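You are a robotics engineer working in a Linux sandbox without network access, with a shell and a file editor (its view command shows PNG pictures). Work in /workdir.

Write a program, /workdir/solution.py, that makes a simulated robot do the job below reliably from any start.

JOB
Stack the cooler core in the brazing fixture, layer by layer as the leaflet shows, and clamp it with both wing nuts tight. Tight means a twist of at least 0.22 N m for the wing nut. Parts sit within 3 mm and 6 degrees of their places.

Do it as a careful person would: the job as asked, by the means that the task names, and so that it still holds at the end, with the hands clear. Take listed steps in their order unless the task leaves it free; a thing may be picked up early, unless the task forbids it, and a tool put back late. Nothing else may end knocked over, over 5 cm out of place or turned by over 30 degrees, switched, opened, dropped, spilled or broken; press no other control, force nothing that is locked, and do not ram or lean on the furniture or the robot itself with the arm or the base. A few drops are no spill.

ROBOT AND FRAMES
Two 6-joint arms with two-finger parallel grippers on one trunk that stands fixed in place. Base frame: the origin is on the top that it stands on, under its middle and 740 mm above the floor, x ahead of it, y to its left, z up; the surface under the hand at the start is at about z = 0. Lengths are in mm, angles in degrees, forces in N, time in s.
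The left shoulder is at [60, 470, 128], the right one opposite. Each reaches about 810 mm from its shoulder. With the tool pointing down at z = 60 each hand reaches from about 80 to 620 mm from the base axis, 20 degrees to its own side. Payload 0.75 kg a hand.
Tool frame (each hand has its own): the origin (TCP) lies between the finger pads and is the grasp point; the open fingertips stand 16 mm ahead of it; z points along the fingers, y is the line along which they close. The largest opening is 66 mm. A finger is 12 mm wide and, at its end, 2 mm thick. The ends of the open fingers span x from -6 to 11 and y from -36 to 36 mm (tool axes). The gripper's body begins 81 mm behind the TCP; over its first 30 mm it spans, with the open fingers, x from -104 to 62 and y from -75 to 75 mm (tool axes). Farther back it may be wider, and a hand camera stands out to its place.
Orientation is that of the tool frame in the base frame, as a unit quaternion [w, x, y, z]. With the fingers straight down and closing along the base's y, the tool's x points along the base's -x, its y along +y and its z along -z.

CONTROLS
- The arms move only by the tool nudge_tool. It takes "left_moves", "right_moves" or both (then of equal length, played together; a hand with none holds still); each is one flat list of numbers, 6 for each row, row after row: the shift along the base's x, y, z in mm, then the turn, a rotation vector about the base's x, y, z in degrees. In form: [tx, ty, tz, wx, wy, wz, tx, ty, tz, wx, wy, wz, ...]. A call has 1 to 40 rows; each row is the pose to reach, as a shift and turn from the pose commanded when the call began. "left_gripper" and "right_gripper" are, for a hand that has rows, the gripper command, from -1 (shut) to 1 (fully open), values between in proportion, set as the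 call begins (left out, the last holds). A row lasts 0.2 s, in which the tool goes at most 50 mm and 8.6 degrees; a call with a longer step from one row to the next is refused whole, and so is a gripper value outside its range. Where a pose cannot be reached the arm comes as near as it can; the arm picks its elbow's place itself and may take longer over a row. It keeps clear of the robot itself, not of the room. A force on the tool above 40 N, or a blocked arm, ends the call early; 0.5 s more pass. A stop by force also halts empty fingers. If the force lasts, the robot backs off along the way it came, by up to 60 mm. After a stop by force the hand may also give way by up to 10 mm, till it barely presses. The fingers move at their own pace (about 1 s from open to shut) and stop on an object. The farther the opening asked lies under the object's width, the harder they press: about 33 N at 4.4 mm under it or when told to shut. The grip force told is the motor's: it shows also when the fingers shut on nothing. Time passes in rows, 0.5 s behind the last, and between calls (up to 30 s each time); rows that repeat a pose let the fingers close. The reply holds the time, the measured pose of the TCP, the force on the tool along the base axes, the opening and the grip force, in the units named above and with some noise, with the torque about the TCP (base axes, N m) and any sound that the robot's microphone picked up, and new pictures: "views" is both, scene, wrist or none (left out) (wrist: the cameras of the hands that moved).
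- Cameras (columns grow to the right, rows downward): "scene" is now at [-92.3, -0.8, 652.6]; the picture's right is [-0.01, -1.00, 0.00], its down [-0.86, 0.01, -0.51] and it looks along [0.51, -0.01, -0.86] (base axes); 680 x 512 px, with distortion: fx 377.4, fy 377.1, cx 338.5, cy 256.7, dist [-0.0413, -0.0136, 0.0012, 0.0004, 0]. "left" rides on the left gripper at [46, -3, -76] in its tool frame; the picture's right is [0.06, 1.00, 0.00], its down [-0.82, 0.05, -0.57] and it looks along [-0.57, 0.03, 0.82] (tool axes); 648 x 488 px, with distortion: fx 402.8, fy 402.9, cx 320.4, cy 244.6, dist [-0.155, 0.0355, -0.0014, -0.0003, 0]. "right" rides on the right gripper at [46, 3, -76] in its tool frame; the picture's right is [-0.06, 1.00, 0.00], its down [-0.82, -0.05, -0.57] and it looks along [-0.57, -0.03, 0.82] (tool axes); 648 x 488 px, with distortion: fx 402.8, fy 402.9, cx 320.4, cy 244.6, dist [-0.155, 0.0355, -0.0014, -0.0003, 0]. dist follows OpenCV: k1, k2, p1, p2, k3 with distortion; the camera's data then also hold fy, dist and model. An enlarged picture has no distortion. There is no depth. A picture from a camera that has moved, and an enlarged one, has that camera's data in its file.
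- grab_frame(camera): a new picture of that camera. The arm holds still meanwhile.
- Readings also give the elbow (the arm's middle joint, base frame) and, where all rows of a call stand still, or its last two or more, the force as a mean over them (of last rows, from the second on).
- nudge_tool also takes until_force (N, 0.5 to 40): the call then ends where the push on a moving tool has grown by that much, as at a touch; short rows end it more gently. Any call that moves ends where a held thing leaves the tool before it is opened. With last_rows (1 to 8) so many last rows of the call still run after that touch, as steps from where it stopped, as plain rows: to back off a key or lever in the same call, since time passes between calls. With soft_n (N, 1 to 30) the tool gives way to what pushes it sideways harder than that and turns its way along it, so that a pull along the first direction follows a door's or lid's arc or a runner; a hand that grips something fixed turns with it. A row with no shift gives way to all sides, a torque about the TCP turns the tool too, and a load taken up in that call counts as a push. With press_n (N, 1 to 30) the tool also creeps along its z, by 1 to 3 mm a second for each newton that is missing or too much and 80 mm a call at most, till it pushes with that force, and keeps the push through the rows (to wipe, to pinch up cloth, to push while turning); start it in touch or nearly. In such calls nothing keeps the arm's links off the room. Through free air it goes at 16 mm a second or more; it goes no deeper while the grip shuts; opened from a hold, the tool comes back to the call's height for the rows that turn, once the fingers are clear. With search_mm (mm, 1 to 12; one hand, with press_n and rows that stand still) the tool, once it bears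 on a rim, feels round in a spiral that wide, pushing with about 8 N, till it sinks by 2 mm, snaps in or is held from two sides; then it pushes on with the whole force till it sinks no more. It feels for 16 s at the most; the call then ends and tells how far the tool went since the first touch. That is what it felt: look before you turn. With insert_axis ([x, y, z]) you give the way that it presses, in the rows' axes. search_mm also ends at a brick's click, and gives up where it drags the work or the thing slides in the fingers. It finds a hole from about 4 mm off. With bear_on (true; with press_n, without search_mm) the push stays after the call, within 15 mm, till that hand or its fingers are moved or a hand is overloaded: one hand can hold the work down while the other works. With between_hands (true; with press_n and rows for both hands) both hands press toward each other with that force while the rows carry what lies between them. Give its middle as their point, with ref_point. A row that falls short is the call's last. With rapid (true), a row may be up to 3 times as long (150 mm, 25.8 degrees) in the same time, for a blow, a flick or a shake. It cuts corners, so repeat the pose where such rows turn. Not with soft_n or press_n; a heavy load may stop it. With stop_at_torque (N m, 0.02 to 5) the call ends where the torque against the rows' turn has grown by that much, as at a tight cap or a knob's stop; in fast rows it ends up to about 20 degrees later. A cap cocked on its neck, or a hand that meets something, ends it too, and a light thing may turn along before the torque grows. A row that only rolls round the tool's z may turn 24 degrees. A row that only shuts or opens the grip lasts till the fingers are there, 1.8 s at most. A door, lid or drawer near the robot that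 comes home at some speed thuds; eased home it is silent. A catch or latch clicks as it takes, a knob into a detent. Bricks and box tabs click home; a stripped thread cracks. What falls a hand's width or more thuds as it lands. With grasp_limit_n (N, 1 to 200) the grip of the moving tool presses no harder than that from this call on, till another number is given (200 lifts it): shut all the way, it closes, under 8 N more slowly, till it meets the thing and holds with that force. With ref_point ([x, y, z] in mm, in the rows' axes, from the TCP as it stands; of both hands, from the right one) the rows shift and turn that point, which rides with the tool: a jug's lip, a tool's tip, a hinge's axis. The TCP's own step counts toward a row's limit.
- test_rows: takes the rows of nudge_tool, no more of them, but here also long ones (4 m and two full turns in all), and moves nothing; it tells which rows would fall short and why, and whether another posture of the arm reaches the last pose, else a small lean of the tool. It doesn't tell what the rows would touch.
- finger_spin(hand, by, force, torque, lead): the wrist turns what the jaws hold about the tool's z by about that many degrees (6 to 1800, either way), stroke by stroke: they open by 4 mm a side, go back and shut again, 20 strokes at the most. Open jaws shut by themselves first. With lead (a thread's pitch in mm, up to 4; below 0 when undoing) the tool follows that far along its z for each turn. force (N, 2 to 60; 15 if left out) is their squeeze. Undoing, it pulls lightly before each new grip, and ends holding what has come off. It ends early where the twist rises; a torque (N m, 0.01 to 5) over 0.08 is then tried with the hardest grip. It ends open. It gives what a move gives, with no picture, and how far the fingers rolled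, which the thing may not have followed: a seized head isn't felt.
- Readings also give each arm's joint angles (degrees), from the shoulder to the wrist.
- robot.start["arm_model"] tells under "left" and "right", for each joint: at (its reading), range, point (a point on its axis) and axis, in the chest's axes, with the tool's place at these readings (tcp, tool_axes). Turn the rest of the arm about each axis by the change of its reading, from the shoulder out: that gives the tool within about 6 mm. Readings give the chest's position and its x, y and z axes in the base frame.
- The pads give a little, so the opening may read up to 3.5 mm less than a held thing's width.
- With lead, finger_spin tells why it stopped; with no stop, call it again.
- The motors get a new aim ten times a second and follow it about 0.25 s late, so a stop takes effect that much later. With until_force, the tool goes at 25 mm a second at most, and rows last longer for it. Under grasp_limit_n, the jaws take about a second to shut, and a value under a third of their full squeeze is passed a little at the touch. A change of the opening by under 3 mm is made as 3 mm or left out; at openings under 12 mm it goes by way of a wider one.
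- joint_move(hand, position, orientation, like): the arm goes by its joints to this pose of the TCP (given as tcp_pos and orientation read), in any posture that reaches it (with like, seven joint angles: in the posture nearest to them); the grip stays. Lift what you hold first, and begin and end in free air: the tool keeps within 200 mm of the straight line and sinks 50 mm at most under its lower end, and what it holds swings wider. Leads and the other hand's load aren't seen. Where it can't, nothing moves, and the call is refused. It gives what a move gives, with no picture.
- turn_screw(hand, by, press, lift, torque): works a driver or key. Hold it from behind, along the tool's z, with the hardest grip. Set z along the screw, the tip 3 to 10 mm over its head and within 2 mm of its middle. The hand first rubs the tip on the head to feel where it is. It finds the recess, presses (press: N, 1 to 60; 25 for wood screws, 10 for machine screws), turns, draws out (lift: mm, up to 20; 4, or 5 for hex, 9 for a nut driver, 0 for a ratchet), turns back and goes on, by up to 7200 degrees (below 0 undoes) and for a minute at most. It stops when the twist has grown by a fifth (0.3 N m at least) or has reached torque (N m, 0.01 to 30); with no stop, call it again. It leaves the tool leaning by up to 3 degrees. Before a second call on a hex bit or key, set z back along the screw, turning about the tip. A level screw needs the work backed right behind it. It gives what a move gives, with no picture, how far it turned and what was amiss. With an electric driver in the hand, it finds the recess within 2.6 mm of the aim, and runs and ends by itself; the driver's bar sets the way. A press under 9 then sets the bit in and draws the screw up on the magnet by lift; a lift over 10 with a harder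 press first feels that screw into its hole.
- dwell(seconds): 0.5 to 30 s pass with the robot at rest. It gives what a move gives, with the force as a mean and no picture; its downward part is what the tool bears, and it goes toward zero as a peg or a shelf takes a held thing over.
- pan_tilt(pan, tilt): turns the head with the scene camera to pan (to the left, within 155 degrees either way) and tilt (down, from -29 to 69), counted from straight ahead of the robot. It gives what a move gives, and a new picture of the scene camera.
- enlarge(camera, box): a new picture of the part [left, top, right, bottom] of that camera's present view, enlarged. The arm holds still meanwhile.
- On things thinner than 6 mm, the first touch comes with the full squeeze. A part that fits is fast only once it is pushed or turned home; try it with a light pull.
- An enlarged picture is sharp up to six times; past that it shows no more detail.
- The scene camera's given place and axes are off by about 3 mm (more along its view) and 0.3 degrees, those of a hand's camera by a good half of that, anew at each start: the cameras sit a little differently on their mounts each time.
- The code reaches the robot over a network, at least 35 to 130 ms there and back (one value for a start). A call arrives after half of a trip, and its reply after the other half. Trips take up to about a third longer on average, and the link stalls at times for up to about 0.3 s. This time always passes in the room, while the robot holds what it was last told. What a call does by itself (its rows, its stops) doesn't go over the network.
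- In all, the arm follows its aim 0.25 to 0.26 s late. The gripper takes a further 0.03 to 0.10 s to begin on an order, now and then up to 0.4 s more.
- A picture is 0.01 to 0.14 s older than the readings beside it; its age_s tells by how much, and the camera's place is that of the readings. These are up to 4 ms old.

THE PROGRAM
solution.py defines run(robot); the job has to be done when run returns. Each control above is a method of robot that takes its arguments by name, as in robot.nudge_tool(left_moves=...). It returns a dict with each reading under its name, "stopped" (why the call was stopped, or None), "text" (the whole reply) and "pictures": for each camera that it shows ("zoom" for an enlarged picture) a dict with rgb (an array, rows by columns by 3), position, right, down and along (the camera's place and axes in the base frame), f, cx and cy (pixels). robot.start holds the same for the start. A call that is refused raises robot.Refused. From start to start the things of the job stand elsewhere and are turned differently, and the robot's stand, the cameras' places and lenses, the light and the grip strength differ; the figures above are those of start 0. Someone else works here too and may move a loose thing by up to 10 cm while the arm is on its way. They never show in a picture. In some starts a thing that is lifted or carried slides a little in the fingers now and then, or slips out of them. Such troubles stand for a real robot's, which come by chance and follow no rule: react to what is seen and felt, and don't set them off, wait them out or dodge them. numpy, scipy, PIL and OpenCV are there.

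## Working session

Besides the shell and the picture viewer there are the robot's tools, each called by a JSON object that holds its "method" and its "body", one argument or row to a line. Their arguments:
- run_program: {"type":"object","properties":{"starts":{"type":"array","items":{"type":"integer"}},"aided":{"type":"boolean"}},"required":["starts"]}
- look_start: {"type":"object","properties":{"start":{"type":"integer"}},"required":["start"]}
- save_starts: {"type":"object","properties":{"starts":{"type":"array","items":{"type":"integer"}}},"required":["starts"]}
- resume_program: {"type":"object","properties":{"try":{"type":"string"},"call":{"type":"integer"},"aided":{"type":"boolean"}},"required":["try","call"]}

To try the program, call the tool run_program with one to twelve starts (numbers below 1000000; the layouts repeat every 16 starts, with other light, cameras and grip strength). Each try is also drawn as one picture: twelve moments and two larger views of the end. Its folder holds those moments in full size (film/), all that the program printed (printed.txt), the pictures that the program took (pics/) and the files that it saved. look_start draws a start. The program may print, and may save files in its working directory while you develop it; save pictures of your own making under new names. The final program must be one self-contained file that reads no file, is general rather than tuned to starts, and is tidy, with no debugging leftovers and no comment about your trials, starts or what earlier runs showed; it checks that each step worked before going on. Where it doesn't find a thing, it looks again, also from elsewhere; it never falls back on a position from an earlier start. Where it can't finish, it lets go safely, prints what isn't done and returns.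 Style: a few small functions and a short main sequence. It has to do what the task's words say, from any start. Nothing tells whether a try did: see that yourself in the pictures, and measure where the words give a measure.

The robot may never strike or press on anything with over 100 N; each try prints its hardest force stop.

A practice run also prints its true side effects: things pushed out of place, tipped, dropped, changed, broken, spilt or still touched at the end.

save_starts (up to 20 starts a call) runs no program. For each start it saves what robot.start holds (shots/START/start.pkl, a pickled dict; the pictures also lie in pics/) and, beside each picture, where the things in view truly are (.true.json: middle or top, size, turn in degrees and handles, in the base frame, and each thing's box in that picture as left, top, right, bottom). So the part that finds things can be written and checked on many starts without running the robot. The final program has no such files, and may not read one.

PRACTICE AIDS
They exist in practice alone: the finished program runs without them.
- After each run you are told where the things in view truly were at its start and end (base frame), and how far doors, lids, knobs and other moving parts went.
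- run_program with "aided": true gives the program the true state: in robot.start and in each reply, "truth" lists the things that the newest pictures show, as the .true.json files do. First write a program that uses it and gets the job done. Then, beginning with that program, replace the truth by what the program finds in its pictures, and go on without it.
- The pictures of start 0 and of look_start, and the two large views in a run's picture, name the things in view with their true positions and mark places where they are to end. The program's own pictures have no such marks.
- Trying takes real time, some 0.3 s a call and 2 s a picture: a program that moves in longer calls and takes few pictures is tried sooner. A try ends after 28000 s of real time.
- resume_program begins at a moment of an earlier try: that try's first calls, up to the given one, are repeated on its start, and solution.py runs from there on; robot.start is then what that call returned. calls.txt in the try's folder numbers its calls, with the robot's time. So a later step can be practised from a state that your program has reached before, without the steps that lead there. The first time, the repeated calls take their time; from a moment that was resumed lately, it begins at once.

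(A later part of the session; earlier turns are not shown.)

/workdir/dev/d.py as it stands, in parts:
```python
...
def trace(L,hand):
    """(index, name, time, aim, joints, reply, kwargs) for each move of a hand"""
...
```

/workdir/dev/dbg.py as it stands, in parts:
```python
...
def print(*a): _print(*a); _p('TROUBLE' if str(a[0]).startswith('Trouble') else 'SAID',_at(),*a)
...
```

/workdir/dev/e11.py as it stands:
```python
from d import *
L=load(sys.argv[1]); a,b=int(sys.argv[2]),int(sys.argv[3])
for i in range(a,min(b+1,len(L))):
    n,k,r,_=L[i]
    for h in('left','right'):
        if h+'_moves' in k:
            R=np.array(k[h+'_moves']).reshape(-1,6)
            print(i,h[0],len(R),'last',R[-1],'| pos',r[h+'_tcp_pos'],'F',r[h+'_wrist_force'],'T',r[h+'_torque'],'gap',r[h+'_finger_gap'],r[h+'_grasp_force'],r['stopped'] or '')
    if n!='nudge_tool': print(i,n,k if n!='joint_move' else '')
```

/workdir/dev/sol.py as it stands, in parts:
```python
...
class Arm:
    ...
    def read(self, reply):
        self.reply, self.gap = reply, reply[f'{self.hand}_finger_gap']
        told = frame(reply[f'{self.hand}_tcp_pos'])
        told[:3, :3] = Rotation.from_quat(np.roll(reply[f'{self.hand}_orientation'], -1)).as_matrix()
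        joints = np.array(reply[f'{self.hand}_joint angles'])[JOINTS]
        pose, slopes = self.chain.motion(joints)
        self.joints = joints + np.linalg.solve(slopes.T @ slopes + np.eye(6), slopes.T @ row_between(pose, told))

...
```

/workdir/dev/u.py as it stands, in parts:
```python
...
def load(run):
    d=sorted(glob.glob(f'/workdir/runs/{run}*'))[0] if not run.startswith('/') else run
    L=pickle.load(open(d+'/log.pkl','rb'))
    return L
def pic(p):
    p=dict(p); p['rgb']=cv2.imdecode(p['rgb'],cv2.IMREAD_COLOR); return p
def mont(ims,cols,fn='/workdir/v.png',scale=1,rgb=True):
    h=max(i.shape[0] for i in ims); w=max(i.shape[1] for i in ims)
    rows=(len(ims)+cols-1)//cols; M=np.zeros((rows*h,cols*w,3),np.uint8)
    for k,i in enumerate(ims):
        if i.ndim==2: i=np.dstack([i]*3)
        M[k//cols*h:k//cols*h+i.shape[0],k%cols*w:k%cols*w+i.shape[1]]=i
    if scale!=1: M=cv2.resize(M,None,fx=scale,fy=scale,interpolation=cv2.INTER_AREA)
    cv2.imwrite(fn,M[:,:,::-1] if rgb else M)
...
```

```bash
cd /workdir/runs; for s in 70 76 78; do echo "#### $s"; grep -E "take |TROUBLE|hunt|tracked|stopped" 032_start$s/trace.txt | grep -B2 -A4 TROUBLE | cut -c1-170; done
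```

```text
#### 70
 take right thin sheet [ 341.5 -197.7   12. ] yaw 88 hold [ 0.   0.  -2.6] lean 5 cost 0.3  to [260.8  72.1  34. ] @327 t445
  @337 nudge_tool stopped: stopped in row 6 (right hand): the held thing left the tool; the commanded pose is now the measured one stopped in row 6 (right hand): the held
TROUBLE @337 t464 Trouble: the thin sheet slipped out of the right hand.
  hunt thin sheet [ 352.6 -200.4    0.8] ypr [-91.9   0.    0. ] @346 t477
  hunt thin sheet [ 341.9 -197.7   12.7] ypr [88.1  0.   0. ] @352 t496
  tracked thin sheet [ 342.2 -197.6   12.2] ypr [88.3  0.  -0. ] @352 t496
 take right thin sheet [ 342.2 -197.6   11.5] yaw 88 hold [ 0.   0.  -2.6] lean 5 cost 0.3  to [260.6  72.1  33.9] @362 t520
--
 take right thin sheet [ 426.4 -201.1   12. ] yaw 88 hold [ 0.   0.  -2.6] lean 5 cost 0.3  to [260.6  72.1  45.4] @507 t814
 take left short bar [459.5  41.1   0. ] yaw -177 hold [0.  0.  1.9] lean 5 cost 0.4  to [260.7  -2.4  43.9] @550 t892
TROUBLE @876 t961 Trouble: no arm can bring the wide fin to its place.
TROUBLE @883 t961 Trouble: no arm can bring the wide fin to its place.
TROUBLE @890 t961 Trouble: no arm can bring the wide fin to its place.
TROUBLE @897 t961 Trouble: no arm can bring the wide fin to its place.
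TROUBLE @904 t961 Trouble: no arm can bring the wide fin to its place.
TROUBLE @911 t961 Trouble: no arm can bring the wide fin to its place.
#### 76
 take left wide fin [136.  277.9   0. ] yaw 80 hold [0.  0.  1.5] lean 0 cost 0.0  to [261.2  78.1  20.9] @160 t327
  @169 nudge_tool stopped: stopped in row 7 (left hand): the held thing left the tool; the commanded pose is now the measured one stopped in row 7 (left hand): the held t
TROUBLE @169 t345 Trouble: the wide fin slipped out of the left hand.
  hunt wide fin [136.8 278.7   5.1] ypr [82.5  0.   0. ] @178 t358
  hunt wide fin [133.9 275.6   5.8] ypr [-97.7  -0.1   0.8] @184 t376
  tracked wide fin [133.9 275.6   5.8] ypr [-97.7  -0.1   0.8] @184 t376
 take left wide fin [134.  275.6   0.8] yaw -98 hold [0.  0.  1.5] lean 0 cost 0.0  to [261.3  78.1  20.8] @195 t402
--
 take right thin sheet [ 322.2 -164.1   12. ] yaw 89 hold [ 0.   0.  -2.6] lean 5 cost 0.3  to [261.3  72.5  33.8] @249 t514
  @259 nudge_tool stopped: stopped in row 7 (right hand): the held thing left the tool; the commanded pose is now the measured one stopped in row 7 (right hand): the held
TROUBLE @259 t533 Trouble: the thin sheet slipped out of the right hand.
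  hunt thin sheet [ 329.5 -164.6    0.8] ypr [86.9  0.   0. ] @268 t547
  hunt thin sheet [ 318.3 -163.6   12.8] ypr [-93.9   0.    0. ] @275 t566
  tracked thin sheet [ 318.4 -163.8   12.5] ypr [-93.9   0.    0. ] @275 t566
 take right thin sheet [ 318.4 -163.8   11.7] yaw -94 hold [ 0.   0.  -2.6] lean 5 cost 0.3  to [261.3  72.5  33.7] @285 t592
--
 take left narrow fin [398.  252.9   0. ] yaw 91 hold [0. 0. 3.] lean 0 cost 0.0  to [253.8  72.5  32.2] @350 t717
 take left long bar [511.  406.8   0. ] yaw 130 hold [0.  0.  4.5] lean 0 cost 0.0  to [240.1  72.4  32.2] @386 t801
TROUBLE @415 t863 Trouble: the left hand met something 5 mm too early.
 take left long bar [511.1 406.6   0. ] yaw 130 hold [0.  0.  4.5] lean 0 cost 0.0  to [240.2  72.4  32.2] @445 t932
 take right thin sheet [ 407.4 -166.5   12. ] yaw 89 hold [ 0.   0.  -2.6] lean 5 cost 0.3  to [261.4  72.5  45.2] @479 t1003
 take left short bar [572.3 265.1   0. ] yaw -158 hold [0.  0.  2.8] lean 15 cost 4.4  to [261.7  -2.   43.7] @525 t1086
 take left wide fin [319.1 319.8   0. ] yaw 86 hold [0.  0.  1.5] lean 0 cost 0.0  to [261.3  78.1  43.7] @561 t1156
#### 78
 take right thin sheet [ 315.3 -224.6   12. ] yaw 87 hold [ 0.   0.  -2.6] lean 5 cost 0.3  to [264.1  69.5  45.3] @352 t729
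  @365 nudge_tool stopped: stopped in row 19 (right hand): the held thing left the tool; the commanded pose is now the measured one stopped in row 19 (right hand): the he
TROUBLE @365 t759 Trouble: the thin sheet slipped out of the right hand.
  hunt thin sheet [ 321.  -100.3    1. ] ypr [17.7  0.   0. ] @374 t773
  hunt thin sheet [ 319.8 -101.2    0.8] ypr [18.1  0.   0. ] @381 t793
  tracked thin sheet [ 319.5 -101.4    0.9] ypr [17.9 -0.   0. ] @381 t793
 take right thin sheet [ 319.5 -101.4    0.1] yaw -162 hold [-20.    0.   -2.1] lean 10 cost 3.8  to [264.2  69.5  45.1] @391 t820
  @404 nudge_tool stopped: stopped in row 5 (right hand): the held thing left the tool; the commanded pose is now the measured one stopped in row 5 (right hand): the held
TROUBLE @404 t853 Trouble: the thin sheet slipped out of the right hand.
  hunt thin sheet [332.6 -98.1   0.7] ypr [-163.    0.    0.] @414 t871
  hunt thin sheet [332.  -98.7   0.8] ypr [-163.4    0.     0. ] @421 t892
  tracked thin sheet [331.8 -98.8   0.9] ypr [-163.1    0.    -0. ] @421 t892
 take right thin sheet [331.8 -98.8   0.1] yaw -163 hold [-10.    0.   -2.1] lean 10 cost 1.7  to [264.3  69.5  44.9] @431 t917
  @457 nudge_tool stopped: stopped in row 3 (right hand): the held thing left the tool; the commanded pose is now the measured one stopped in row 3 (right hand): the held
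TROUBLE @457 t973 Trouble: the thin sheet slipped out of the right hand.
  hunt thin sheet [265.6  69.8  39.9] ypr [89.9  1.  -0.8] @468 t993
  hunt thin sheet [264.7  69.8  40.4] ypr [-90.3  -1.   -0.2] @475 t1013
  tracked thin sheet [264.5  69.   39.3] ypr [-90.3  -0.9  -0.2] @475 t1013
 take right short bar [ 333.2 -392.4    0. ] yaw 145 hold [0.  0.  1.5] lean 0 cost 0.0  to [264.4  -4.9  43.4] @487 t1040
--
 take right thick plate [ 400.1 -229.4   12. ] yaw 87 hold [ 0.   0.  -1.6] lean 5 cost 0.3  to [264.4  69.6  55.3] @610 t1302
 take left graphite block [392.6  30.9   0. ] yaw 89 hold [0.  0.  1.5] lean 0 cost 0.0  to [264.4  69.6  58.3] @643 t1367
TROUBLE @669 t1421 Trouble: the left hand met something 6 mm too early.
 take left graphite block [390.3  29.3   0. ] yaw 89 hold [0.  0.  1.5] lean 0 cost 0.0  to [264.5  69.6  58.2] @692 t1462
  @705 nudge_tool stopped: stopped in row 18 (left hand): the held thing left the tool; the commanded pose is now the measured one stopped in row 18 (left hand): the held
TROUBLE @705 t1499 Trouble: the graphite block slipped out of the left hand.
  hunt graphite block [275.   70.   59.6] ypr [-80.   0.   0.] @713 t1511
  hunt graphite block [271.   69.9  65.6] ypr [-82.9  -5.4  -0.9] @720 t1532
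  tracked graphite block [271.   70.2  65.7] ypr [-82.5  -4.8  -0.8] @720 t1532
 take left graphite block [270.9  69.8  60.7] yaw -83 hold [0.  0.  1.5] lean 0 cost 0.0  to [264.5  69.6  58.1] @730 t1558
```

```bash
cd /workdir/runs; awk '/== pressure bar/,0' 032_start67/trace.txt | cut -c1-170 | grep -v "^  spin" | head -90
```

```text
== pressure bar @652 t1279
 take left pressure bar [496.8  67.2   0. ] yaw 90 hold [0.  0.  1.9] lean 5 cost 4.4 SLIDE to [424.1 242.7   0. ] @653 t1279
  fit 125 @656 take_bearings q 0.89/180 s 0.88 x [-0.3 -0.2  0.   0.  -0.1 -0. ]
  lower z32 [-0.6  0.8  1.3  0.2 -0.1  0.2] @657
  fit 126 @658 look_at/hand pressure bar q 0.89/145 s 0.83 x [ 1.1  1.4 -0.3 -0.   0.  -0.1]
  fit 127 @658 look_at/hand pressure bar q 0.95/146 s 0.93 x [ 1.7  1.  -0.8 -0.   0.   0.2]
  top 9.2
  lower z1 [ 0.6 -0.2  0.1 -0.   0.1 -0.1] @660
  trim z1 [ 0.6 -0.2  0.  -0.   0.1 -0.1] @660
 took gap 27.8 force 30.3 @663 t1316
 take left pressure bar [427.3 240.8   0. ] yaw 90 hold [0.  0.  1.5] lean 0 cost 0.0  to [259.5  67.6  68.9] @667 t1324
  fit 128 @669 take_bearings q 0.81/84 s 0.04 x [ 0.   0.1 -0.1 -0.   0.   0. ]
  lower z32 [-0.5  0.1 -0.  -0.   0.1  0.2] @670
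  fit 129 @671 look_at/hand pressure bar q 0.99/144 s 0.97 x [-0.2  0.1 -1.  -0.  -0.  -0.1]
  top 9.0
  lower z1 [ 0.7  0.6  0.5  0.1 -0.1  0.1] @673
  trim z1 [ 0.7  0.6 -0.   0.1 -0.1  0.1] @673
 took gap 27.8 force 30.3 @674 t1334
  fit 130 @680 check_grip/hand pressure bar q 1.00/160 s 0.98 x [-2.4 -0.2  1.1  0.  -0.5 -0.1]
  trim z99 [-0.1 -0.4  0.7 -0.1  0.3 -0. ] @683
  fit 131 @684 check_grip/hand pressure bar q 0.99/162 s 0.98 x [-0.2 -0.   0.1  0.   0.   0. ]
  fit 132 @685 check_aim/head pressure bar q 1.00/209 s 1.00 x [ 0.  -0.3 -0.1  0.1  0.4 -0.1]
  trim z99 [-0.   0.4  1.1  0.4 -0.1 -0. ] @688
  lower z66 [-0.3 -0.4  1.2 -0.2  0.  -0. ] @689
  fit 133 @698 stack_part/head pressure bar q 0.99/279 s 0.99 x [ 0.6 -0.3 -0.6 -0.6 -0.   0.2]
== nut @698 t1378
 take right wing nut [ 385.6 -377.9    0. ] yaw 2 hold [-4.1  0.   4. ] lean 0 cost 0.1  to [259.4 -17.2  80.9] @698 t1378
  fit 134 @700 take_bearings q 0.83/114 s 0.80 x [-0.2  0.4  0.2 -0.1 -0.  -0. ]
  lower z34 [-2.  -1.7 -3.   0.1  0.4  0. ] @701
  fit 135 @702 look_at/hand wing nut q 0.84/112 s 0.77 x [-0.8  0.2  0.3  0.  -0.  -1.5]
  top 20.3
  lower z4 [-0.6  1.3  0.8 -0.  -0.1  0.3] @704
  trim z5 [-0.2  0.6  0.1 -0.3 -0.2 -0.3] @705
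 took gap 38.6 force 30.9 @706 t1392
  fit 136 @712 check_grip/hand wing nut q 0.93/106 s 0.91 x [-0.  -0.   0.9  0.1 -0.3 -0.1]
  trim z103 [ 0.  -0.2  1.1 -0.2  0.1  0.1] @714
  fit 137 @715 check_grip/hand wing nut q 0.89/106 s 0.86 x [-0.2  0.   0.5  0.1 -0.7 -0.1]
  fit 138 @715 check_aim/hand fixture q 0.88/69 s 0.76 x [-0.3  0.2 -0.3  0.   0.   0. ]
  trim z102 [ 0.3 -0.   0.4  0.2  0.4 -0. ] @717
  lower z82 [-0.6 -1.1  4.   0.1 -0.   0.1] @720
== tighten @724 t1432
  lower z110 [-0.4 -1.  -3.2 -0.2  0.1  0.2] @727
  lower z80 [-0.5 -0.8 -0.7 -0.2  0.1  0.2] @728
  fit 139 @729 is_down/hand wing nut q 0.91/148 s 0.73 x [ 0.1 -0.9  0.7  0.  -0.   0.1]
  fit 140 @729 is_down/hand wing nut q 0.62/150 s 0.56 x [ -0.3  -0.8   0.7   0.    0.  -27.4]
  fit 141 @729 is_down/hand wing nut q 0.72/126 s 0.66 x [-0.5  0.6  0.5 -0.  -0.  28.1]
  nut z 81.6
  trim z80 [-0.2 -0.7 -0.2 -0.2 -0.1 -0.4] @730
  trim z80 [-0.6 -0.6 -0.9 -0.   0.1 -0.5] @732
  trim z80 [-0.4  0.2 -0.2  0.2  0.   0. ] @736
  trim z80 [-1.1 -0.6 -2.1  0.2 -0.2 -0.1] @741
  trim z80 [-0.4 -0.4 -1.3  0.1 -0.7 -0. ] @745
  trim z80 [-0.9 -1.1 -2.   0.1 -0.6  0. ] @748
  trim z80 [-1.  -0.9  0.1  0.1 -0.6 -0.3] @751
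  trim z80 [-0.8 -0.9 -0.4  0.2 -0.6  0.4] @754
  trim z80 [-0.6 -1.3  0.3  0.1 -0.7 -0.1] @757
  trim z80 [-1.3 -0.7  0.4  0.3 -0.6 -0.2] @760
  trim z80 [-0.7 -1.  -0.7  0.4 -0.7 -0.5] @763
  trim z80 [-0.7 -0.5  0.1  0.3 -0.7 -0.1] @767
  @768 nudge_tool stopped: stopped in row 11 (right hand): the torque grew by the amount asked; the commanded pose is now the measured one stopped in row 11 (right hand):
  fit 142 @783 is_down/hand wing nut q 0.62/138 s 0.32 x [ 0.9 -2.  -9.2  0.   0.   2.7]
  fit 143 @783 is_down/hand wing nut q 0.62/139 s 0.56 x [ -0.   -2.   -9.4   0.   -0.  -27.1]
  nut z 72.2
== nut @786 t1608
 take right wing nut [ 361.2 -311.9    0. ] yaw 86 hold [-4.1  0.   4. ] lean 0 cost 4.2  to [160.   0.   0.] @786 t1608
  fit 144 @789 take_bearings q 0.76/359 s 0.73 x [-0.3 -0.   0.1  0.  -0.1 -0. ]
  lower z34 [-0.   0.8  1.3 -0.  -0.   0.1] @790
  fit 145 @791 look_at/hand wing nut q 0.84/107 s 0.83 x [ 0.2  0.2  0.4 -0.   0.   0.2]
  top 20.5
  lower z4 [0.5 0.4 0.8 0.  0.  0.1] @793
  trim z5 [ 0.5  0.4 -0.   0.   0.   0.1] @793
 took gap 38.6 force 31.4 @794 t1623
  lower z35 [-0.5  0.3  1.6  0.   0.1  0.2] @799
  lower z5 [ 0.1 -0.3 -0.3 -0.  -0.   0.1] @800
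 take left wing nut [160.2   0.1   0. ] yaw 0 hold [-4.1  0.   4. ] lean 0 cost 0.1  to [259.6 152.3  80.8] @804 t1647
  fit 146 @810 take_bearings q 0.66/579 s 0.61 x [ 0.   0.9  0.1 -0.1  0.  -0. ]
  lower z34 [-1.7 -0.  -0.1  0.2 -0.   0.1] @811
  fit 147 @812 look_at/hand wing nut q 0.88/102 s 0.87 x [  1.  -10.6   0.5   0.    0.   -1.1]
  lower z34 [-0.7 -0.2 -0.7  0.2  0.   0.1] @813
  fit 148 @814 look_at/hand wing nut q 0.86/106 s 0.84 x [-0.1  0.   0.2 -0.  -0.   0.2]
  top 20.7
  lower z5 [-0.2 -0.5 -2.5  0.3  0.1  0. ] @816
  trim z5 [-0.2 -0.5 -2.5  0.3  0.1  0. ] @816
 took gap 36.8 force 31.5 @817 t1675
  fit 149 @821 check_grip/hand wing nut q 0.95/101 s 0.95 x [-0.4 -0.1  1.   0.1  0.4 -0.1]
  trim z99 [-0.1  0.  -0.9  0.1  0.4  0.2] @825
  fit 150 @826 check_grip/hand wing nut q 0.91/101 s 0.86 x [-0.1 -0.   0.2  0.1  0.  -0. ]
  fit 151 @826 check_aim/hand fixture q 0.85/69 s 0.86 x [-0.3  0.3 -0.  -0.  -0.  -0. ]
  fit 152 @826 check_aim/hand fixture q 0.88/70 s 0.89 x [-0.1  0.3 -0.  -0.  -0.  -0. ]
  trim z99 [-0.2 -0.1 -0.6  0.2  0.4  0.2] @826
```

```bash
cd /workdir/runs; awk '/== tighten @724/,/== nut @786/' 032_start67/trace.txt | tail -32| cut -c1-150; python3 - <<'EOF'
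import re,glob
for f in sorted(glob.glob('/workdir/runs/03[02]*/trace.txt')):
    T=open(f).read().split('== tighten')[1:]
    for t in T:
        t=t.split('== nut')[0]
        sp=re.findall(r'spin (\S+)/(\S+) Tz (\S+)',t)
        fine=[(a,c) for a,b,c in sp if b!='150']
        print(f[14:25],len(sp)-len(fine),'z',re.findall(r'nut z (\S+)',t),' '.join('%s:%s'%x for x in fine[-12:]))
EOF
```

```text
  spin 149/150 Tz 0.04 gap 20.6 [259.1 -19.2  93.6] @750
  trim z80 [-1.  -0.9  0.1  0.1 -0.6 -0.3] @751
  spin 150/150 Tz 0.04 gap 20.6 [258.5 -18.3  95.3] @753
  trim z80 [-0.8 -0.9 -0.4  0.2 -0.6  0.4] @754
  spin 150/150 Tz 0.04 gap 19.1 [258.7 -19.6  95.8] @756
  trim z80 [-0.6 -1.3  0.3  0.1 -0.7 -0.1] @757
  spin 149/150 Tz 0.04 gap 19.4 [258.8 -19.   96. ] @759
  trim z80 [-1.3 -0.7  0.4  0.3 -0.6 -0.2] @760
  spin 149/150 Tz 0.07 gap 19.4 [258.7 -19.4  96.5] @762
  trim z80 [-0.7 -1.  -0.7  0.4 -0.7 -0.5] @763
  spin 149/150 Tz -0.02 gap 20.3 [258.7 -19.   96.5] @765
  trim z80 [-0.7 -0.5  0.1  0.3 -0.7 -0.1] @767
  @768 nudge_tool stopped: stopped in row 11 (right hand): the torque grew by the amount asked; the commanded pose is now the measured one stopped in 
  spin 17/150 Tz -0.01 gap 19.4 [259.9 -17.8  95.9] @768
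  spin 24/25 Tz 0.19 gap 20.3 [260.  -18.   95.9] @769
  spin 32/32 Tz 0.27 gap 20.6 [260.1 -18.2  95.9] @770
  spin 39/40 Tz 0.24 gap 20.9 [260.1 -18.3  95.9] @771
  spin 48/47 Tz 0.23 gap 20.0 [260.1 -18.3  95.7] @772
  spin 56/56 Tz 0.20 gap 20.0 [260.4 -18.8  96. ] @773
  spin 64/64 Tz 0.23 gap 20.3 [260.5 -18.8  96. ] @774
  spin 71/72 Tz 0.26 gap 20.6 [260.7 -18.8  96.1] @775
  spin 79/79 Tz 0.24 gap 20.6 [260.9 -18.9  95.8] @776
  spin 87/87 Tz 0.35 gap 20.9 [260.7 -19.1  95.6] @777
  spin 95/95 Tz 0.34 gap 20.9 [260.1 -19.3  96. ] @778
  spin 103/103 Tz 0.31 gap 21.2 [260.  -19.7  96.3] @779
  spin 111/111 Tz 0.38 gap 21.5 [259.9 -20.   96.8] @780
  spin 119/119 Tz 0.35 gap 22.0 [259.1 -19.8  96.2] @781
  spin 76/74 Tz 0.03 gap 53.9 [259.8 -18.9  96.4] @782
  fit 142 @783 is_down/hand wing nut q 0.62/138 s 0.32 x [ 0.9 -2.  -9.2  0.   0.   2.7]
  fit 143 @783 is_down/hand wing nut q 0.62/139 s 0.56 x [ -0.   -2.   -9.4   0.   -0.  -27.1]
  nut z 72.2
== nut @786 t1608
030_start48 13 z ['82.1', '75.7'] 14:0.00 22:0.22 30:0.32 38:0.37 45:0.40 2:-0.04
030_start48 12 z ['81.7', '76.0'] 76:0.01 84:0.16 91:0.31 99:0.39 106:0.58 64:-0.03
030_start48 0 z ['74.7', '74.7'] 6:-0.01 14:0.03 22:-0.03 30:0.02 38:0.03 43:0.10 -0:-0.06
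032_start66 12 z ['81.7', '75.8'] 32:0.05 40:0.17 47:0.33 54:0.37 62:0.44 20:-0.04
032_start66 12 z ['81.9', '75.4'] 120:0.16 128:0.27 136:0.34 143:0.42 100:-0.03
032_start66 0 z ['75.1', '75.3'] 22:0.00 30:0.01 38:0.07 46:0.05 54:0.04 61:0.27 68:0.52 26:-0.06
032_start67 12 z ['81.6', '72.2'] 39:0.24 48:0.23 56:0.20 64:0.23 71:0.26 79:0.24 87:0.35 95:0.34 103:0.31 111:0.38 119:0.35 76:0.03
032_start67 0 z [] 
032_start67 0 z [] 
032_start67 0 z [] 
032_start67 0 z [] 
032_start67 0 z [] 
032_start67 0 z [] 
032_start69 12 z ['82.2', '76.4'] 16:0.06 24:0.23 32:0.33 39:0.42 -4:0.03
032_start69 12 z ['82.2', '76.5'] 66:0.22 74:0.35 81:0.42 38:0.04
032_start69 0 z ['75.6', '75.4'] -2:0.03 6:0.07 14:0.00 22:0.05 30:0.04 37:0.23 42:0.13 -2:-0.04
032_start74 0 z [] 
032_start74 4 z ['86.8'] 79:0.02 87:0.01 94:0.02 102:0.04 110:0.00 119:0.01 126:0.01 134:-0.02 142:-0.05 158:0.01 166:0.02 122:-0.03
032_start74 18 z ['90.8'] 105:-0.02
032_start74 18 z ['84.4'] 105:-0.04
032_start74 18 z ['88.5'] 105:0.00
032_start74 18 z ['87.2'] 106:-0.05
032_start76 12 z ['83.2', '76.9'] 25:0.22 33:0.25 41:0.33 48:0.45 6:-0.06
032_start76 12 z ['82.6', '76.4'] 76:0.01 83:0.22 90:0.38 98:0.45 56:-0.02
032_start76 0 z ['76.7', '76.6'] 8:0.01 16:-0.02 24:0.00 32:0.04 40:0.04 47:0.31 53:0.19 8:-0.02
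032_start78 12 z ['82.2', '76.2'] 21:0.04 28:0.27 35:0.32 43:0.41 0:-0.01
032_start78 12 z ['81.5', '76.0'] 70:0.21 78:0.24 86:0.35 93:0.44 50:-0.01
032_start78 0 z ['75.1', '75.1'] 4:0.02 12:-0.01 20:0.02 28:0.00 36:0.01 42:0.15 -2:-0.04
032_start79 12 z ['82.1', '76.1'] 22:0.20 29:0.23 37:0.32 45:0.40 52:0.55 10:-0.05
032_start79 12 z ['82.9', '77.0'] 62:0.19 70:0.20 78:0.28 85:0.37 93:0.43 50:0.02
032_start79 0 z ['75.5', '75.4'] 12:0.04 20:0.02 28:0.01 36:0.04 44:0.01 50:0.17 6:-0.02
```

```bash
cd /workdir/runs; awk '/== graphite/,0' 032_start74/trace.txt | cut -c1-170 | grep -v "^  spin" | head -110 | tail -95
```

```text
  fit 120 @666 stack_part/head graphite block q 1.00/234 s 1.00 x [ 0.5 -0.4 -0.5 -0.2  0.5  0.3]
== pressure bar @666 t1196
 take left pressure bar [571.1 124.3   0. ] yaw -107 hold [0.  0.  4.7] lean 11 cost 15.2 SLIDE to [436.7 258.6   0. ] @666 t1196
  fit 121 @669 take_bearings q 0.98/155 s 0.97 x [ 0.5 -0.1 -0.   0.   0.1  0. ]
  lower z35 [-0.2 -0.7 -2.   0.2  0.  -0.1] @670
  fit 122 @671 look_at/hand pressure bar q 0.96/211 s 0.95 x [ 0.7 -1.  -0.  -0.  -0.  -0.4]
  top 9.6
  lower z4 [-0.8 -0.7  1.3  0.1  0.1 -0. ] @675
  trim z6 [-0.8 -0.6  0.1  0.2 -0.  -0. ] @676
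 took gap 27.7 force 33.2 @679 t1237
 take left pressure bar [440.4 253.4   0. ] yaw -107 hold [0.  0.  1.5] lean 0 cost 0.0  to [256.3  75.3  68.8] @683 t1244
  fit 123 @685 take_bearings q 0.88/255 s 0.79 x [-0.3 -0.1  0.2  0.1  0.  -0.1]
  lower z31 [ 1.4 -1.2  2.9 -0.1 -0.3 -0.2] @686
  fit 124 @687 look_at/hand pressure bar q 0.98/144 s 0.98 x [ 1.6  0.7 -0.3 -0.  -0.  -0.7]
  fit 125 @687 look_at/hand pressure bar q 1.00/144 s 0.98 x [ 0.6  0.5  0.6  0.   0.  -0.4]
  top 10.6
  lower z2 [ 0.1 -0.7  1.9 -0.  -0.  -0.1] @689
  trim z4 [ 0.1 -0.7 -0.  -0.  -0.  -0.1] @689
 took gap 27.7 force 32.8 @690 t1254
  fit 126 @694 check_grip/hand pressure bar q 1.00/165 s 0.98 x [-0.8 -0.1  0.4 -0.   0.2  0.1]
  trim z101 [ 0.1 -0.2 -0.6  0.4  0.  -0.2] @698
  fit 127 @699 check_grip/hand pressure bar q 0.96/164 s 0.93 x [-0.2 -0.1 -0.6  0.1 -0.5  0.1]
  fit 128 @700 check_aim/head pressure bar q 0.99/207 s 0.98 x [-0.2  0.5  0.5 -0.2  0.2 -0.1]
  trim z101 [ 0.1 -0.1 -0.9  0.1  0.1 -0.1] @700
TROUBLE @701 t1273 Trouble: the left hand met something 24 mm too early.
  lower z33 [-0.3 -0.   1.3  0.1  0.  -0.2] @705
  lower z3 [ 0.1 -0.5  1.1 -0.2 -0.2 -0. ] @706
survey @719 t1302 missing []
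  fit 129 @720 check_fixture/head fixture q 0.94/495 s 0.91 x [ 0.1  0.1 -0.  -0.  -0.  -0. ]
== pressure bar @720 t1302
 take left pressure bar [440.4 252.8   0. ] yaw -107 hold [0.  0.  1.5] lean 0 cost 0.0  to [256.4  75.2  68.8] @720 t1302
  fit 130 @723 take_bearings q 0.93/246 s 0.82 x [ 0.4 -0.   0.1  0.   0.1  0. ]
  lower z31 [-1.  -1.2 -0.4  0.1  0.  -0.2] @724
  fit 131 @725 look_at/hand pressure bar q 1.00/147 s 0.98 x [-1.1 -0.8  0.2 -0.   0.  -0.1]
  top 10.2
  lower z2 [-0.4 -0.6 -0.1  0.1  0.3 -0.1] @727
  trim z2 [-0.4 -0.6 -0.1  0.1  0.3 -0.1] @727
 took gap 27.7 force 33.2 @728 t1319
  fit 132 @732 check_grip/hand pressure bar q 0.99/170 s 0.97 x [-0.5 -0.   0.8  0.   0.2  0.2]
  trim z99 [-0.1  0.4  0.6  0.1  0.2  0. ] @736
  fit 133 @737 check_grip/hand pressure bar q 0.98/166 s 0.96 x [-0.1 -0.1 -0.7  0.1 -0.4  0.1]
  fit 134 @738 check_aim/head pressure bar q 1.00/206 s 0.99 x [-0.2  0.5  0.5 -0.1  0.2 -0. ]
  trim z99 [ 0.1  0.2  0.6 -0.2  0.2  0.1] @738
  lower z66 [-0.4  0.7 -0.1  0.1  0.1 -0. ] @739
  fit 135 @748 stack_part/head pressure bar q 0.98/281 s 0.98 x [-0.3 -0.6 -0.7 -0.3 -0.  -0. ]
== nut @748 t1352
 take right wing nut [ 402.6 -433.3    0. ] yaw 65 hold [-4.1  0.   4. ] lean 0 cost 0.1  to [256.6  -9.5  80.8] @748 t1352
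  fit 136 @750 take_bearings q 0.75/106 s 0.68 x [-0.5 -0.   0.1  0.  -0.  -0. ]
  lower z34 [ 2.   1.2  1.5  0.2 -0.5 -0.1] @751
  fit 137 @752 look_at/hand wing nut q 0.80/107 s 0.73 x [-0.1  0.9  0.2 -0.   0.   2.1]
  top 20.3
  lower z4 [ 0.5  1.2  1.   0.2 -0.1  0.1] @754
  trim z5 [ 0.4  1.   0.2  0.1 -0.   0.1] @757
 took gap 38.4 force 32.5 @758 t1370
  fit 138 @763 check_grip/hand wing nut q 0.96/107 s 0.95 x [-0.9 -0.1  1.3 -0.1 -0.7  0. ]
  trim z102 [ 0.2  0.1 -0.3  0.  -0.  -0.1] @765
  fit 139 @766 check_grip/hand wing nut q 0.87/105 s 0.83 x [-0.3 -0.   0.3 -0.   0.4  0. ]
  fit 140 @766 check_aim/hand fixture q 0.87/75 s 0.82 x [-0.1 -0.6 -0.2  0.   0.  -0.1]
  trim z102 [-0.9  0.3 -1.1 -0.2 -0.  -0. ] @770
  fit 141 @771 check_grip/hand wing nut q 0.90/103 s 0.88 x [ 0.7 -0.1 -0.1 -0.  -0.3 -0.1]
  fit 142 @771 check_aim/hand fixture q 0.91/72 s 0.87 x [-0.3 -0.5 -0.3  0.   0.  -0. ]
  trim z102 [-0.3  0.2  1.3 -0.3 -0.  -0. ] @772
  lower z82 [-0.2 -0.   3.4  0.  -0.1 -0. ] @773
== tighten @777 t1408
  lower z110 [ 0.7 -0.3  0.4  0.   0.  -0.1] @780
  lower z80 [-0.4  0.8  1.6  0.2 -0.3 -0.1] @781
TROUBLE @782 t1419 Trouble: a wing nut does not show on its stud.
survey @796 t1438 missing []
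  fit 143 @797 check_fixture/head fixture q 0.49/420 s 0.30 x [ 0.2 -2.1 -0.1  0.  -0.  -0.7]
== tighten @797 t1438
  lower z110 [ 0.6  0.3  1.1  0.1 -0.1 -0.3] @801
  lower z80 [ 0.  -0.9  0.9  0.1 -0.  -0.2] @802
  nut z 86.8
  trim z80 [ 0.2 -0.7  1.8  0.1  0.  -0.8] @804
  @805 nudge_tool stopped: stopped in row 14 (right hand): the torque grew by the amount asked; the commanded pose is now the measured one stopped in row 14 (right hand):
  trim z80 [ 4.1 -3.2  3.3  0.1 -0.9 -0.4] @824
  trim z80 [ 0.8 -0.1 -2.8  0.8 -0.4 -0.1] @855
  trim z80 [ 1.2 -0.6 -4.7  0.7 -0.6 -0.1] @888
  trim z80 [ 0.7 -0.3 -2.5  1.  -0.5 -0.2] @918
  trim z80 [ 0.  -1.2 -1.3  0.3 -0.4 -0. ] @949
  trim z80 [ 1.3  0.7 -0.8  0.7 -0.5  0. ] @979
  trim z80 [ 0.9 -1.  -1.4  0.4 -0.3 -0. ] @1010
  trim z80 [ 0.2 -0.8 -4.2  0.4 -0.3 -0. ] @1040
  trim z80 [ 0.6 -0.9 -3.9  0.4 -0.8  0. ] @1073
  trim z80 [ 0.8  0.1 -2.5  1.  -0.9 -0.2] @1103
  trim z80 [ 0.5 -1.  -1.8  0.1 -0.7 -0. ] @1134
  trim z80 [ 0.7  0.1 -4.1  0.4 -1.  -0.3] @1164
  trim z80 [ 0.4 -0.6 -1.8  0.  -1.2 -0. ] @1194
  trim z80 [-0.4 -0.2 -3.9  0.3 -0.5  0.1] @1224
  trim z80 [ 0.3 -1.2 -1.8  0.1 -0.8 -0.2] @1254
  trim z80 [-0.   0.3 -2.1  0.1 -1.2 -0.2] @1284
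  trim z80 [ 0.2  1.2 -2.9  0.6 -1.3 -0.1] @1316
TROUBLE @1345 t2665 Trouble: a wing nut does not get tight.
survey @1360 t2684 missing []
  fit 144 @1361 check_fixture/head fixture q 0.23/411 s 0.24 x [ 0.2  1.6  0.1 -0.   0.  -0.2]
```

```bash
cd /workdir/dev; python3 e11.py 032_start74 772 783; grep "spin" ../runs/032_start74/trace.txt | head -3; python3 - <<'EOF'
from d import *
L=load('032_start74')
ims=[cv2.resize(np.clip(255*(pic(list(L[i][2]['pictures'].values())[0])['rgb']/255)**.7,0,255).astype(np.uint8),(648,488)) for i in (771,782,797,803)]
mont(ims,2)
EOF
```

```text
772 r 5 last [ 0.51  0.42 -0.15 -0.12 -0.12  0.05] | pos [262.5, -18.2, 116.8] F [-1.0, -3.9, -2.4] T [0.1, -0.02, 0.04] gap 38.4 33.5 
773 r 15 last [  0.3    0.18 -18.75   0.3    0.07  -0.03] | pos [262.6, -18.5, 99.5] F [-2.3, -4.5, -1.3] T [0.14, -0.09, 0.03] gap 37.2 28.8 
774 r 16 last [   0.14    0.1     0.      1.23   -0.25 -180.  ] | pos [265.2, -20.3, 98.8] F [0.4, -2.7, 1.0] T [-0.06, -0.06, 0.04] gap 36.8 26.9 
775 r 5 last [ 2.26 -1.99  2.63 -0.15 -0.15 -0.07] | pos [265.1, -20.4, 98.8] F [1.9, 1.8, -0.8] T [-0.13, 0.0, 0.04] gap 36.8 26.9 
776 r 2 last [0. 0. 0. 0. 0. 0.] | pos [264.7, -20.4, 99.0] F [-1.3, -3.0, -3.4] T [0.2, -0.04, 0.03] gap 47.7 0.0 
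777 r 10 last [-50.09  68.29  41.68  -0.01   0.01  -0.13] | pos [214.9, 49.8, 140.9] F [-3.3, -9.8, -3.8] T [0.07, -0.05, 0.01] gap 47.7 0.0 
778 r 20 last [  1.55   2.4  -11.9   -0.59   1.95  89.57] | pos [215.2, 52.7, 135.9] F [1.4, 6.3, 3.1] T [-0.08, -0.01, -0.01] gap 47.7 0.1 
779 r 5 last [-1.17 -0.49 10.9   1.07 -0.44  0.51] | pos [214.9, 52.4, 135.4] F [2.8, 9.6, 2.0] T [-0.06, -0.02, -0.03] gap 47.7 0.1 
780 r 10 last [ 49.61 -69.77 -15.88  -0.04  -0.06   0.02] | pos [265.6, -18.8, 124.4] F [2.4, 7.1, 1.7] T [-0.17, 0.04, -0.03] gap 53.8 0.1 
781 r 10 last [  0.36   0.77 -29.96   0.    -0.    -0.01] | pos [264.4, -17.9, 95.5] F [-0.6, 0.7, -0.8] T [0.03, -0.05, 0.01] gap 53.8 0.1 
782 grab_frame {'camera': 'right'}
783 l 2 last [0. 0. 0. 0. 0. 0.] | pos [235.8, 505.7, 260.0] F [-0.6, 0.9, 2.0] T [-0.08, 0.13, -0.01] gap 49.8 0.1 
  spin 65/66 Tz 0.04 gap 36.8 [256.9 -11.2 100.5] @774
  spin 56/150 Tz 0.00 gap 19.7 [245.3  -7.6  97.6] @805
  spin 64/64 Tz 0.01 gap 19.7 [244.   -7.9  97.7] @806
```

View /workdir/v.png

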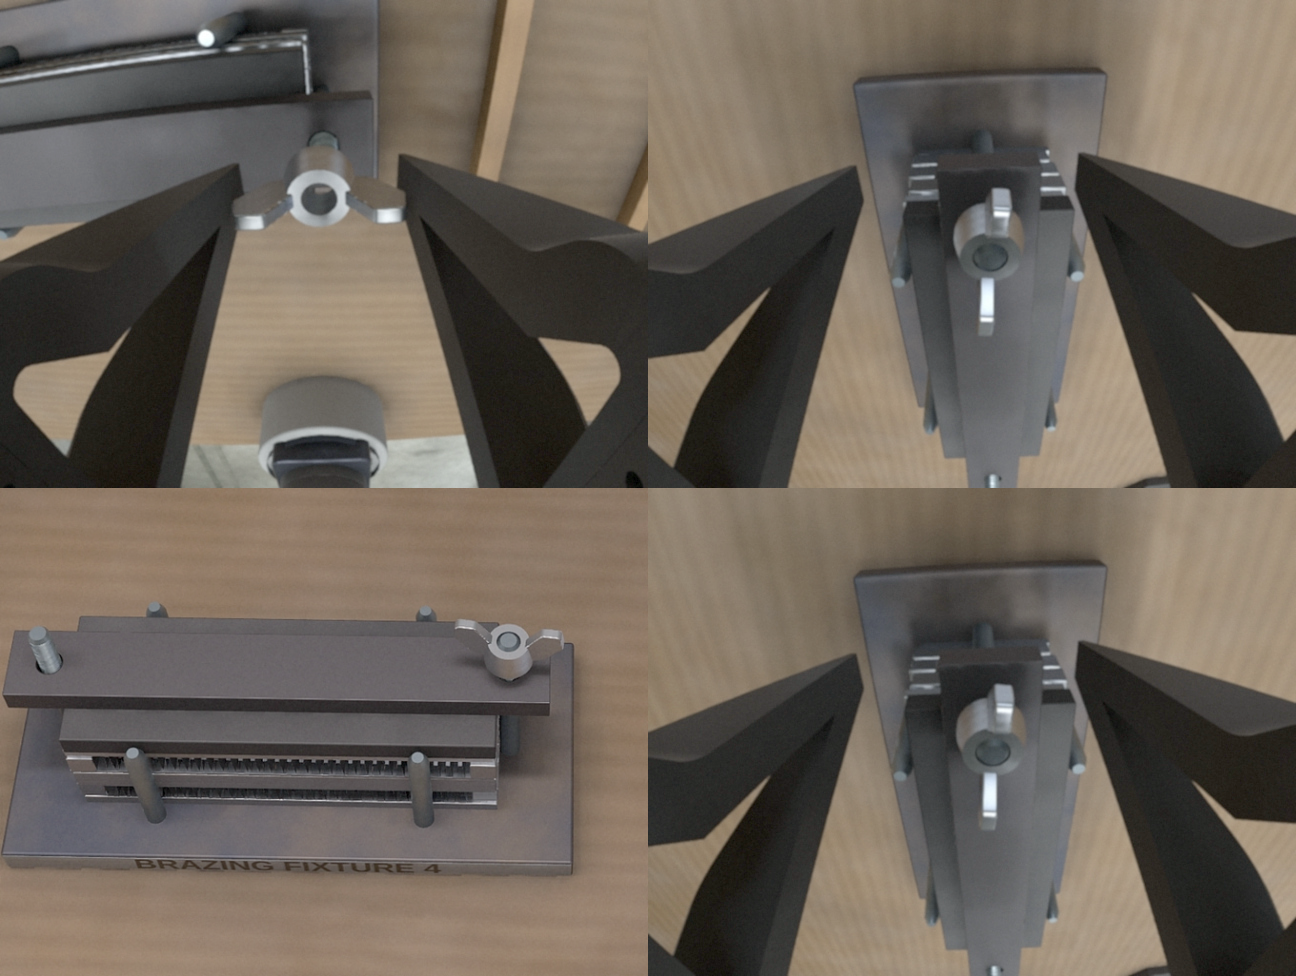

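```bash
cd /workdir/dev; python3 e11.py 032_start74 700 702; python3 e11.py 032_start78 666 670; python3 e11.py 032_start76 409 416;  awk '/== graphite block @643/,/TROUBLE/' ../runs/032_start78/trace.txt | cut -c1-150 | tail -12;  awk '/take left long bar \[511. /,/TROUBLE/' ../runs/032_start76/trace.txt | cut -c1-150| tail -12; python3 - <<'EOF'
from d import *
import zlib
D=pickle.loads(zlib.decompress(open(glob.glob('/workdir/runs/032_start74/state_nut_*')[0],'rb').read()))
u=D['unknown']; L=load('032_start67')
ims=[cv2.resize(cv2.applyColorMap(np.clip(u*2.,0,255).astype(np.uint8)[::-1,::-1],cv2.COLORMAP_JET)[...,::-1],(648,418))]
ims+=[cv2.resize(np.clip(255*(pic(list(L[i][2]['pictures'].values())[0])['rgb']/255)**.7,0,255).astype(np.uint8),(648,488)) for i in (729,783,826)]
mont(ims,2)
EOF
```

```text
700 enlarge {'camera': 'scene', 'box': [238, 232, 362, 325]}
701 l 11 last [  0.58  -1.32 -33.19   0.04  -0.2    0.48] | pos [257.9, 59.2, 107.6] F [1.5, -1.6, 16.8] T [0.44, 0.07, -0.08] gap 27.7 33.6 
702 l 6 last [ 1.35 -3.37 35.3  -2.71 -1.22 -0.18] | pos [256.9, 58.7, 116.8] F [0.1, 1.2, -5.7] T [-0.13, -0.09, 0.0] gap 27.7 33.3 
666 l 5 last [ 0.15 -0.24 -0.52  0.17 -0.    0.02] | pos [264.4, 68.6, 115.6] F [-2.2, 3.8, -3.4] T [-0.17, 0.02, -0.01] gap 53.5 22.9 
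667 l 5 last [ 0.14  0.12 -0.41  0.07  0.03  0.02] | pos [263.8, 68.9, 114.7] F [0.2, -0.7, -0.9] T [0.1, 0.07, 0.03] gap 53.5 22.9 
668 l 13 last [  0.05  -1.61 -43.63  -0.26  -0.87  -0.32] | pos [264.4, 68.1, 77.5] F [-0.3, 1.6, 5.9] T [0.28, 0.08, -0.03] gap 53.5 22.5 
669 l 6 last [ 0. -0.  0.  0.  0.  0.] | pos [264.4, 68.1, 77.2] F [-0.2, 0.0, 9.1] T [0.31, 0.12, 0.0] gap 53.5 22.5 
670 l 9 last [ 0.42  0.68 47.09 -0.64 -0.35  0.38] | pos [264.9, 67.7, 116.7] F [1.5, -2.1, -0.9] T [0.2, 0.13, -0.03] gap 53.5 23.0 
409 enlarge {'camera': 'scene', 'box': [234, 226, 363, 323]}
410 l 5 last [ 1.33  1.15  1.52  0.21 -0.38 -0.33] | pos [245.4, 70.9, 118.0] F [2.3, -3.0, 0.1] T [0.18, 0.16, 0.02] gap 8.7 32.7 
411 l 15 last [  0.54  -1.24 -54.96  -0.83   0.49  -0.23] | pos [245.3, 72.3, 61.1] F [0.8, -0.8, -1.1] T [0.11, 0.11, -0.01] gap 8.7 33.1 
412 l 5 last [-0.01  0.09 -0.09 -0.25  0.03 -0.01] | pos [245.5, 70.7, 61.6] F [2.3, -6.0, 0.2] T [0.2, 0.13, 0.0] gap 8.7 33.3 
413 l 6 last [-1.55 -0.17 -2.93  0.25 -0.03 -0.  ] | pos [244.2, 70.7, 59.9] F [-0.3, 2.8, -1.6] T [-0.14, -0.15, -0.05] gap 8.7 32.8 
414 l 8 last [ 0.35 -0.19 -7.1  -0.01  0.01 -0.02] | pos [244.7, 69.6, 58.1] F [-1.7, 2.3, 6.2] T [0.01, 0.02, 0.0] gap 8.7 32.9 
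415 l 7 last [-0.  0. -0. -0. -0. -0.] | pos [244.6, 69.3, 57.7] F [-0.8, 1.8, 6.6] T [-0.02, -0.03, 0.01] gap 9.0 33.2 
416 l 11 last [-0.02  0.14 64.62 -0.58 -0.46  0.36] | pos [245.4, 68.1, 116.9] F [0.5, -2.6, -0.4] T [-0.12, -0.03, 0.0] gap 9.0 32.4 
  lower z32 [-0.4  0.  -0.2 -0.1 -0.1  0.2] @647
  fit 116 @648 look_at/hand graphite block q 0.95/128 s 0.94 x [-0.4  0.3 -0.1 -0.  -0.  -0.2]
  top 9.9
  lower z1 [ 0.2  0.4 -0.3  0.  -0.   0.1] @650
  trim z1 [ 0.2  0.4 -0.3  0.  -0.   0.1] @650
 took gap 53.5 force 22.7 @651 t1385
  fit 117 @657 check_grip/hand graphite block q 1.00/140 s 0.99 x [ 0.7  0.1 -0.1 -0.1 -0.  -0.1]
  trim z99 [ 0.5  0.3  1.   0.1  0.4 -0. ] @662
  fit 118 @663 check_grip/hand graphite block q 1.00/140 s 0.99 x [ 0.1  0.  -0.   0.   0.  -0. ]
  fit 119 @664 check_aim/head graphite block q 1.00/175 s 1.00 x [-0.2  0.4  0.1 -0.3 -0.   0. ]
  trim z99 [-0.2 -0.   0.4  0.1  1.1  0.1] @667
TROUBLE @669 t1421 Trouble: the left hand met something 6 mm too early.
  trim z4 [ 0.2 -0.3 -0.2  0.2 -0.2  0.3] @395
 took gap 8.7 force 32.8 @396 t823
  fit 76 @402 check_grip/hand long bar q 0.94/107 s 0.90 x [ 0.1  0.1  1.3 -0.   1.4 -0.5]
  fit 77 @402 check_grip/hand long bar q 0.99/104 s 0.93 x [-2.  -0.1  0.4  0.  -0.5 -0.1]
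  trim z102 [-0.4  0.3 -0.5  0.1  0.1 -0.1] @407
  fit 78 @408 check_grip/hand long bar q 0.99/103 s 0.93 x [-0.8 -0.4  0.4  0.  -0.   0.4]
  fit 79 @409 check_aim/head long bar q 1.00/117 s 0.99 x [ 2.1 -0.8 -1.3  0.1  0.6  0. ]
  trim z103 [-0.2  0.3 -0.1  0.9 -0.4  0.1] @410
  lower z48 [-0.1  1.5 -2.3  0.3  0.1 -0.3] @411
  trim z48 [ 0.1 -0.2 -1.7 -0.1 -0.   0.3] @412
  lower z45 [ 0.4 -0.2 -0.4 -0.1 -0.1 -0. ] @413
TROUBLE @415 t863 Trouble: the left hand met something 5 mm too early.
```

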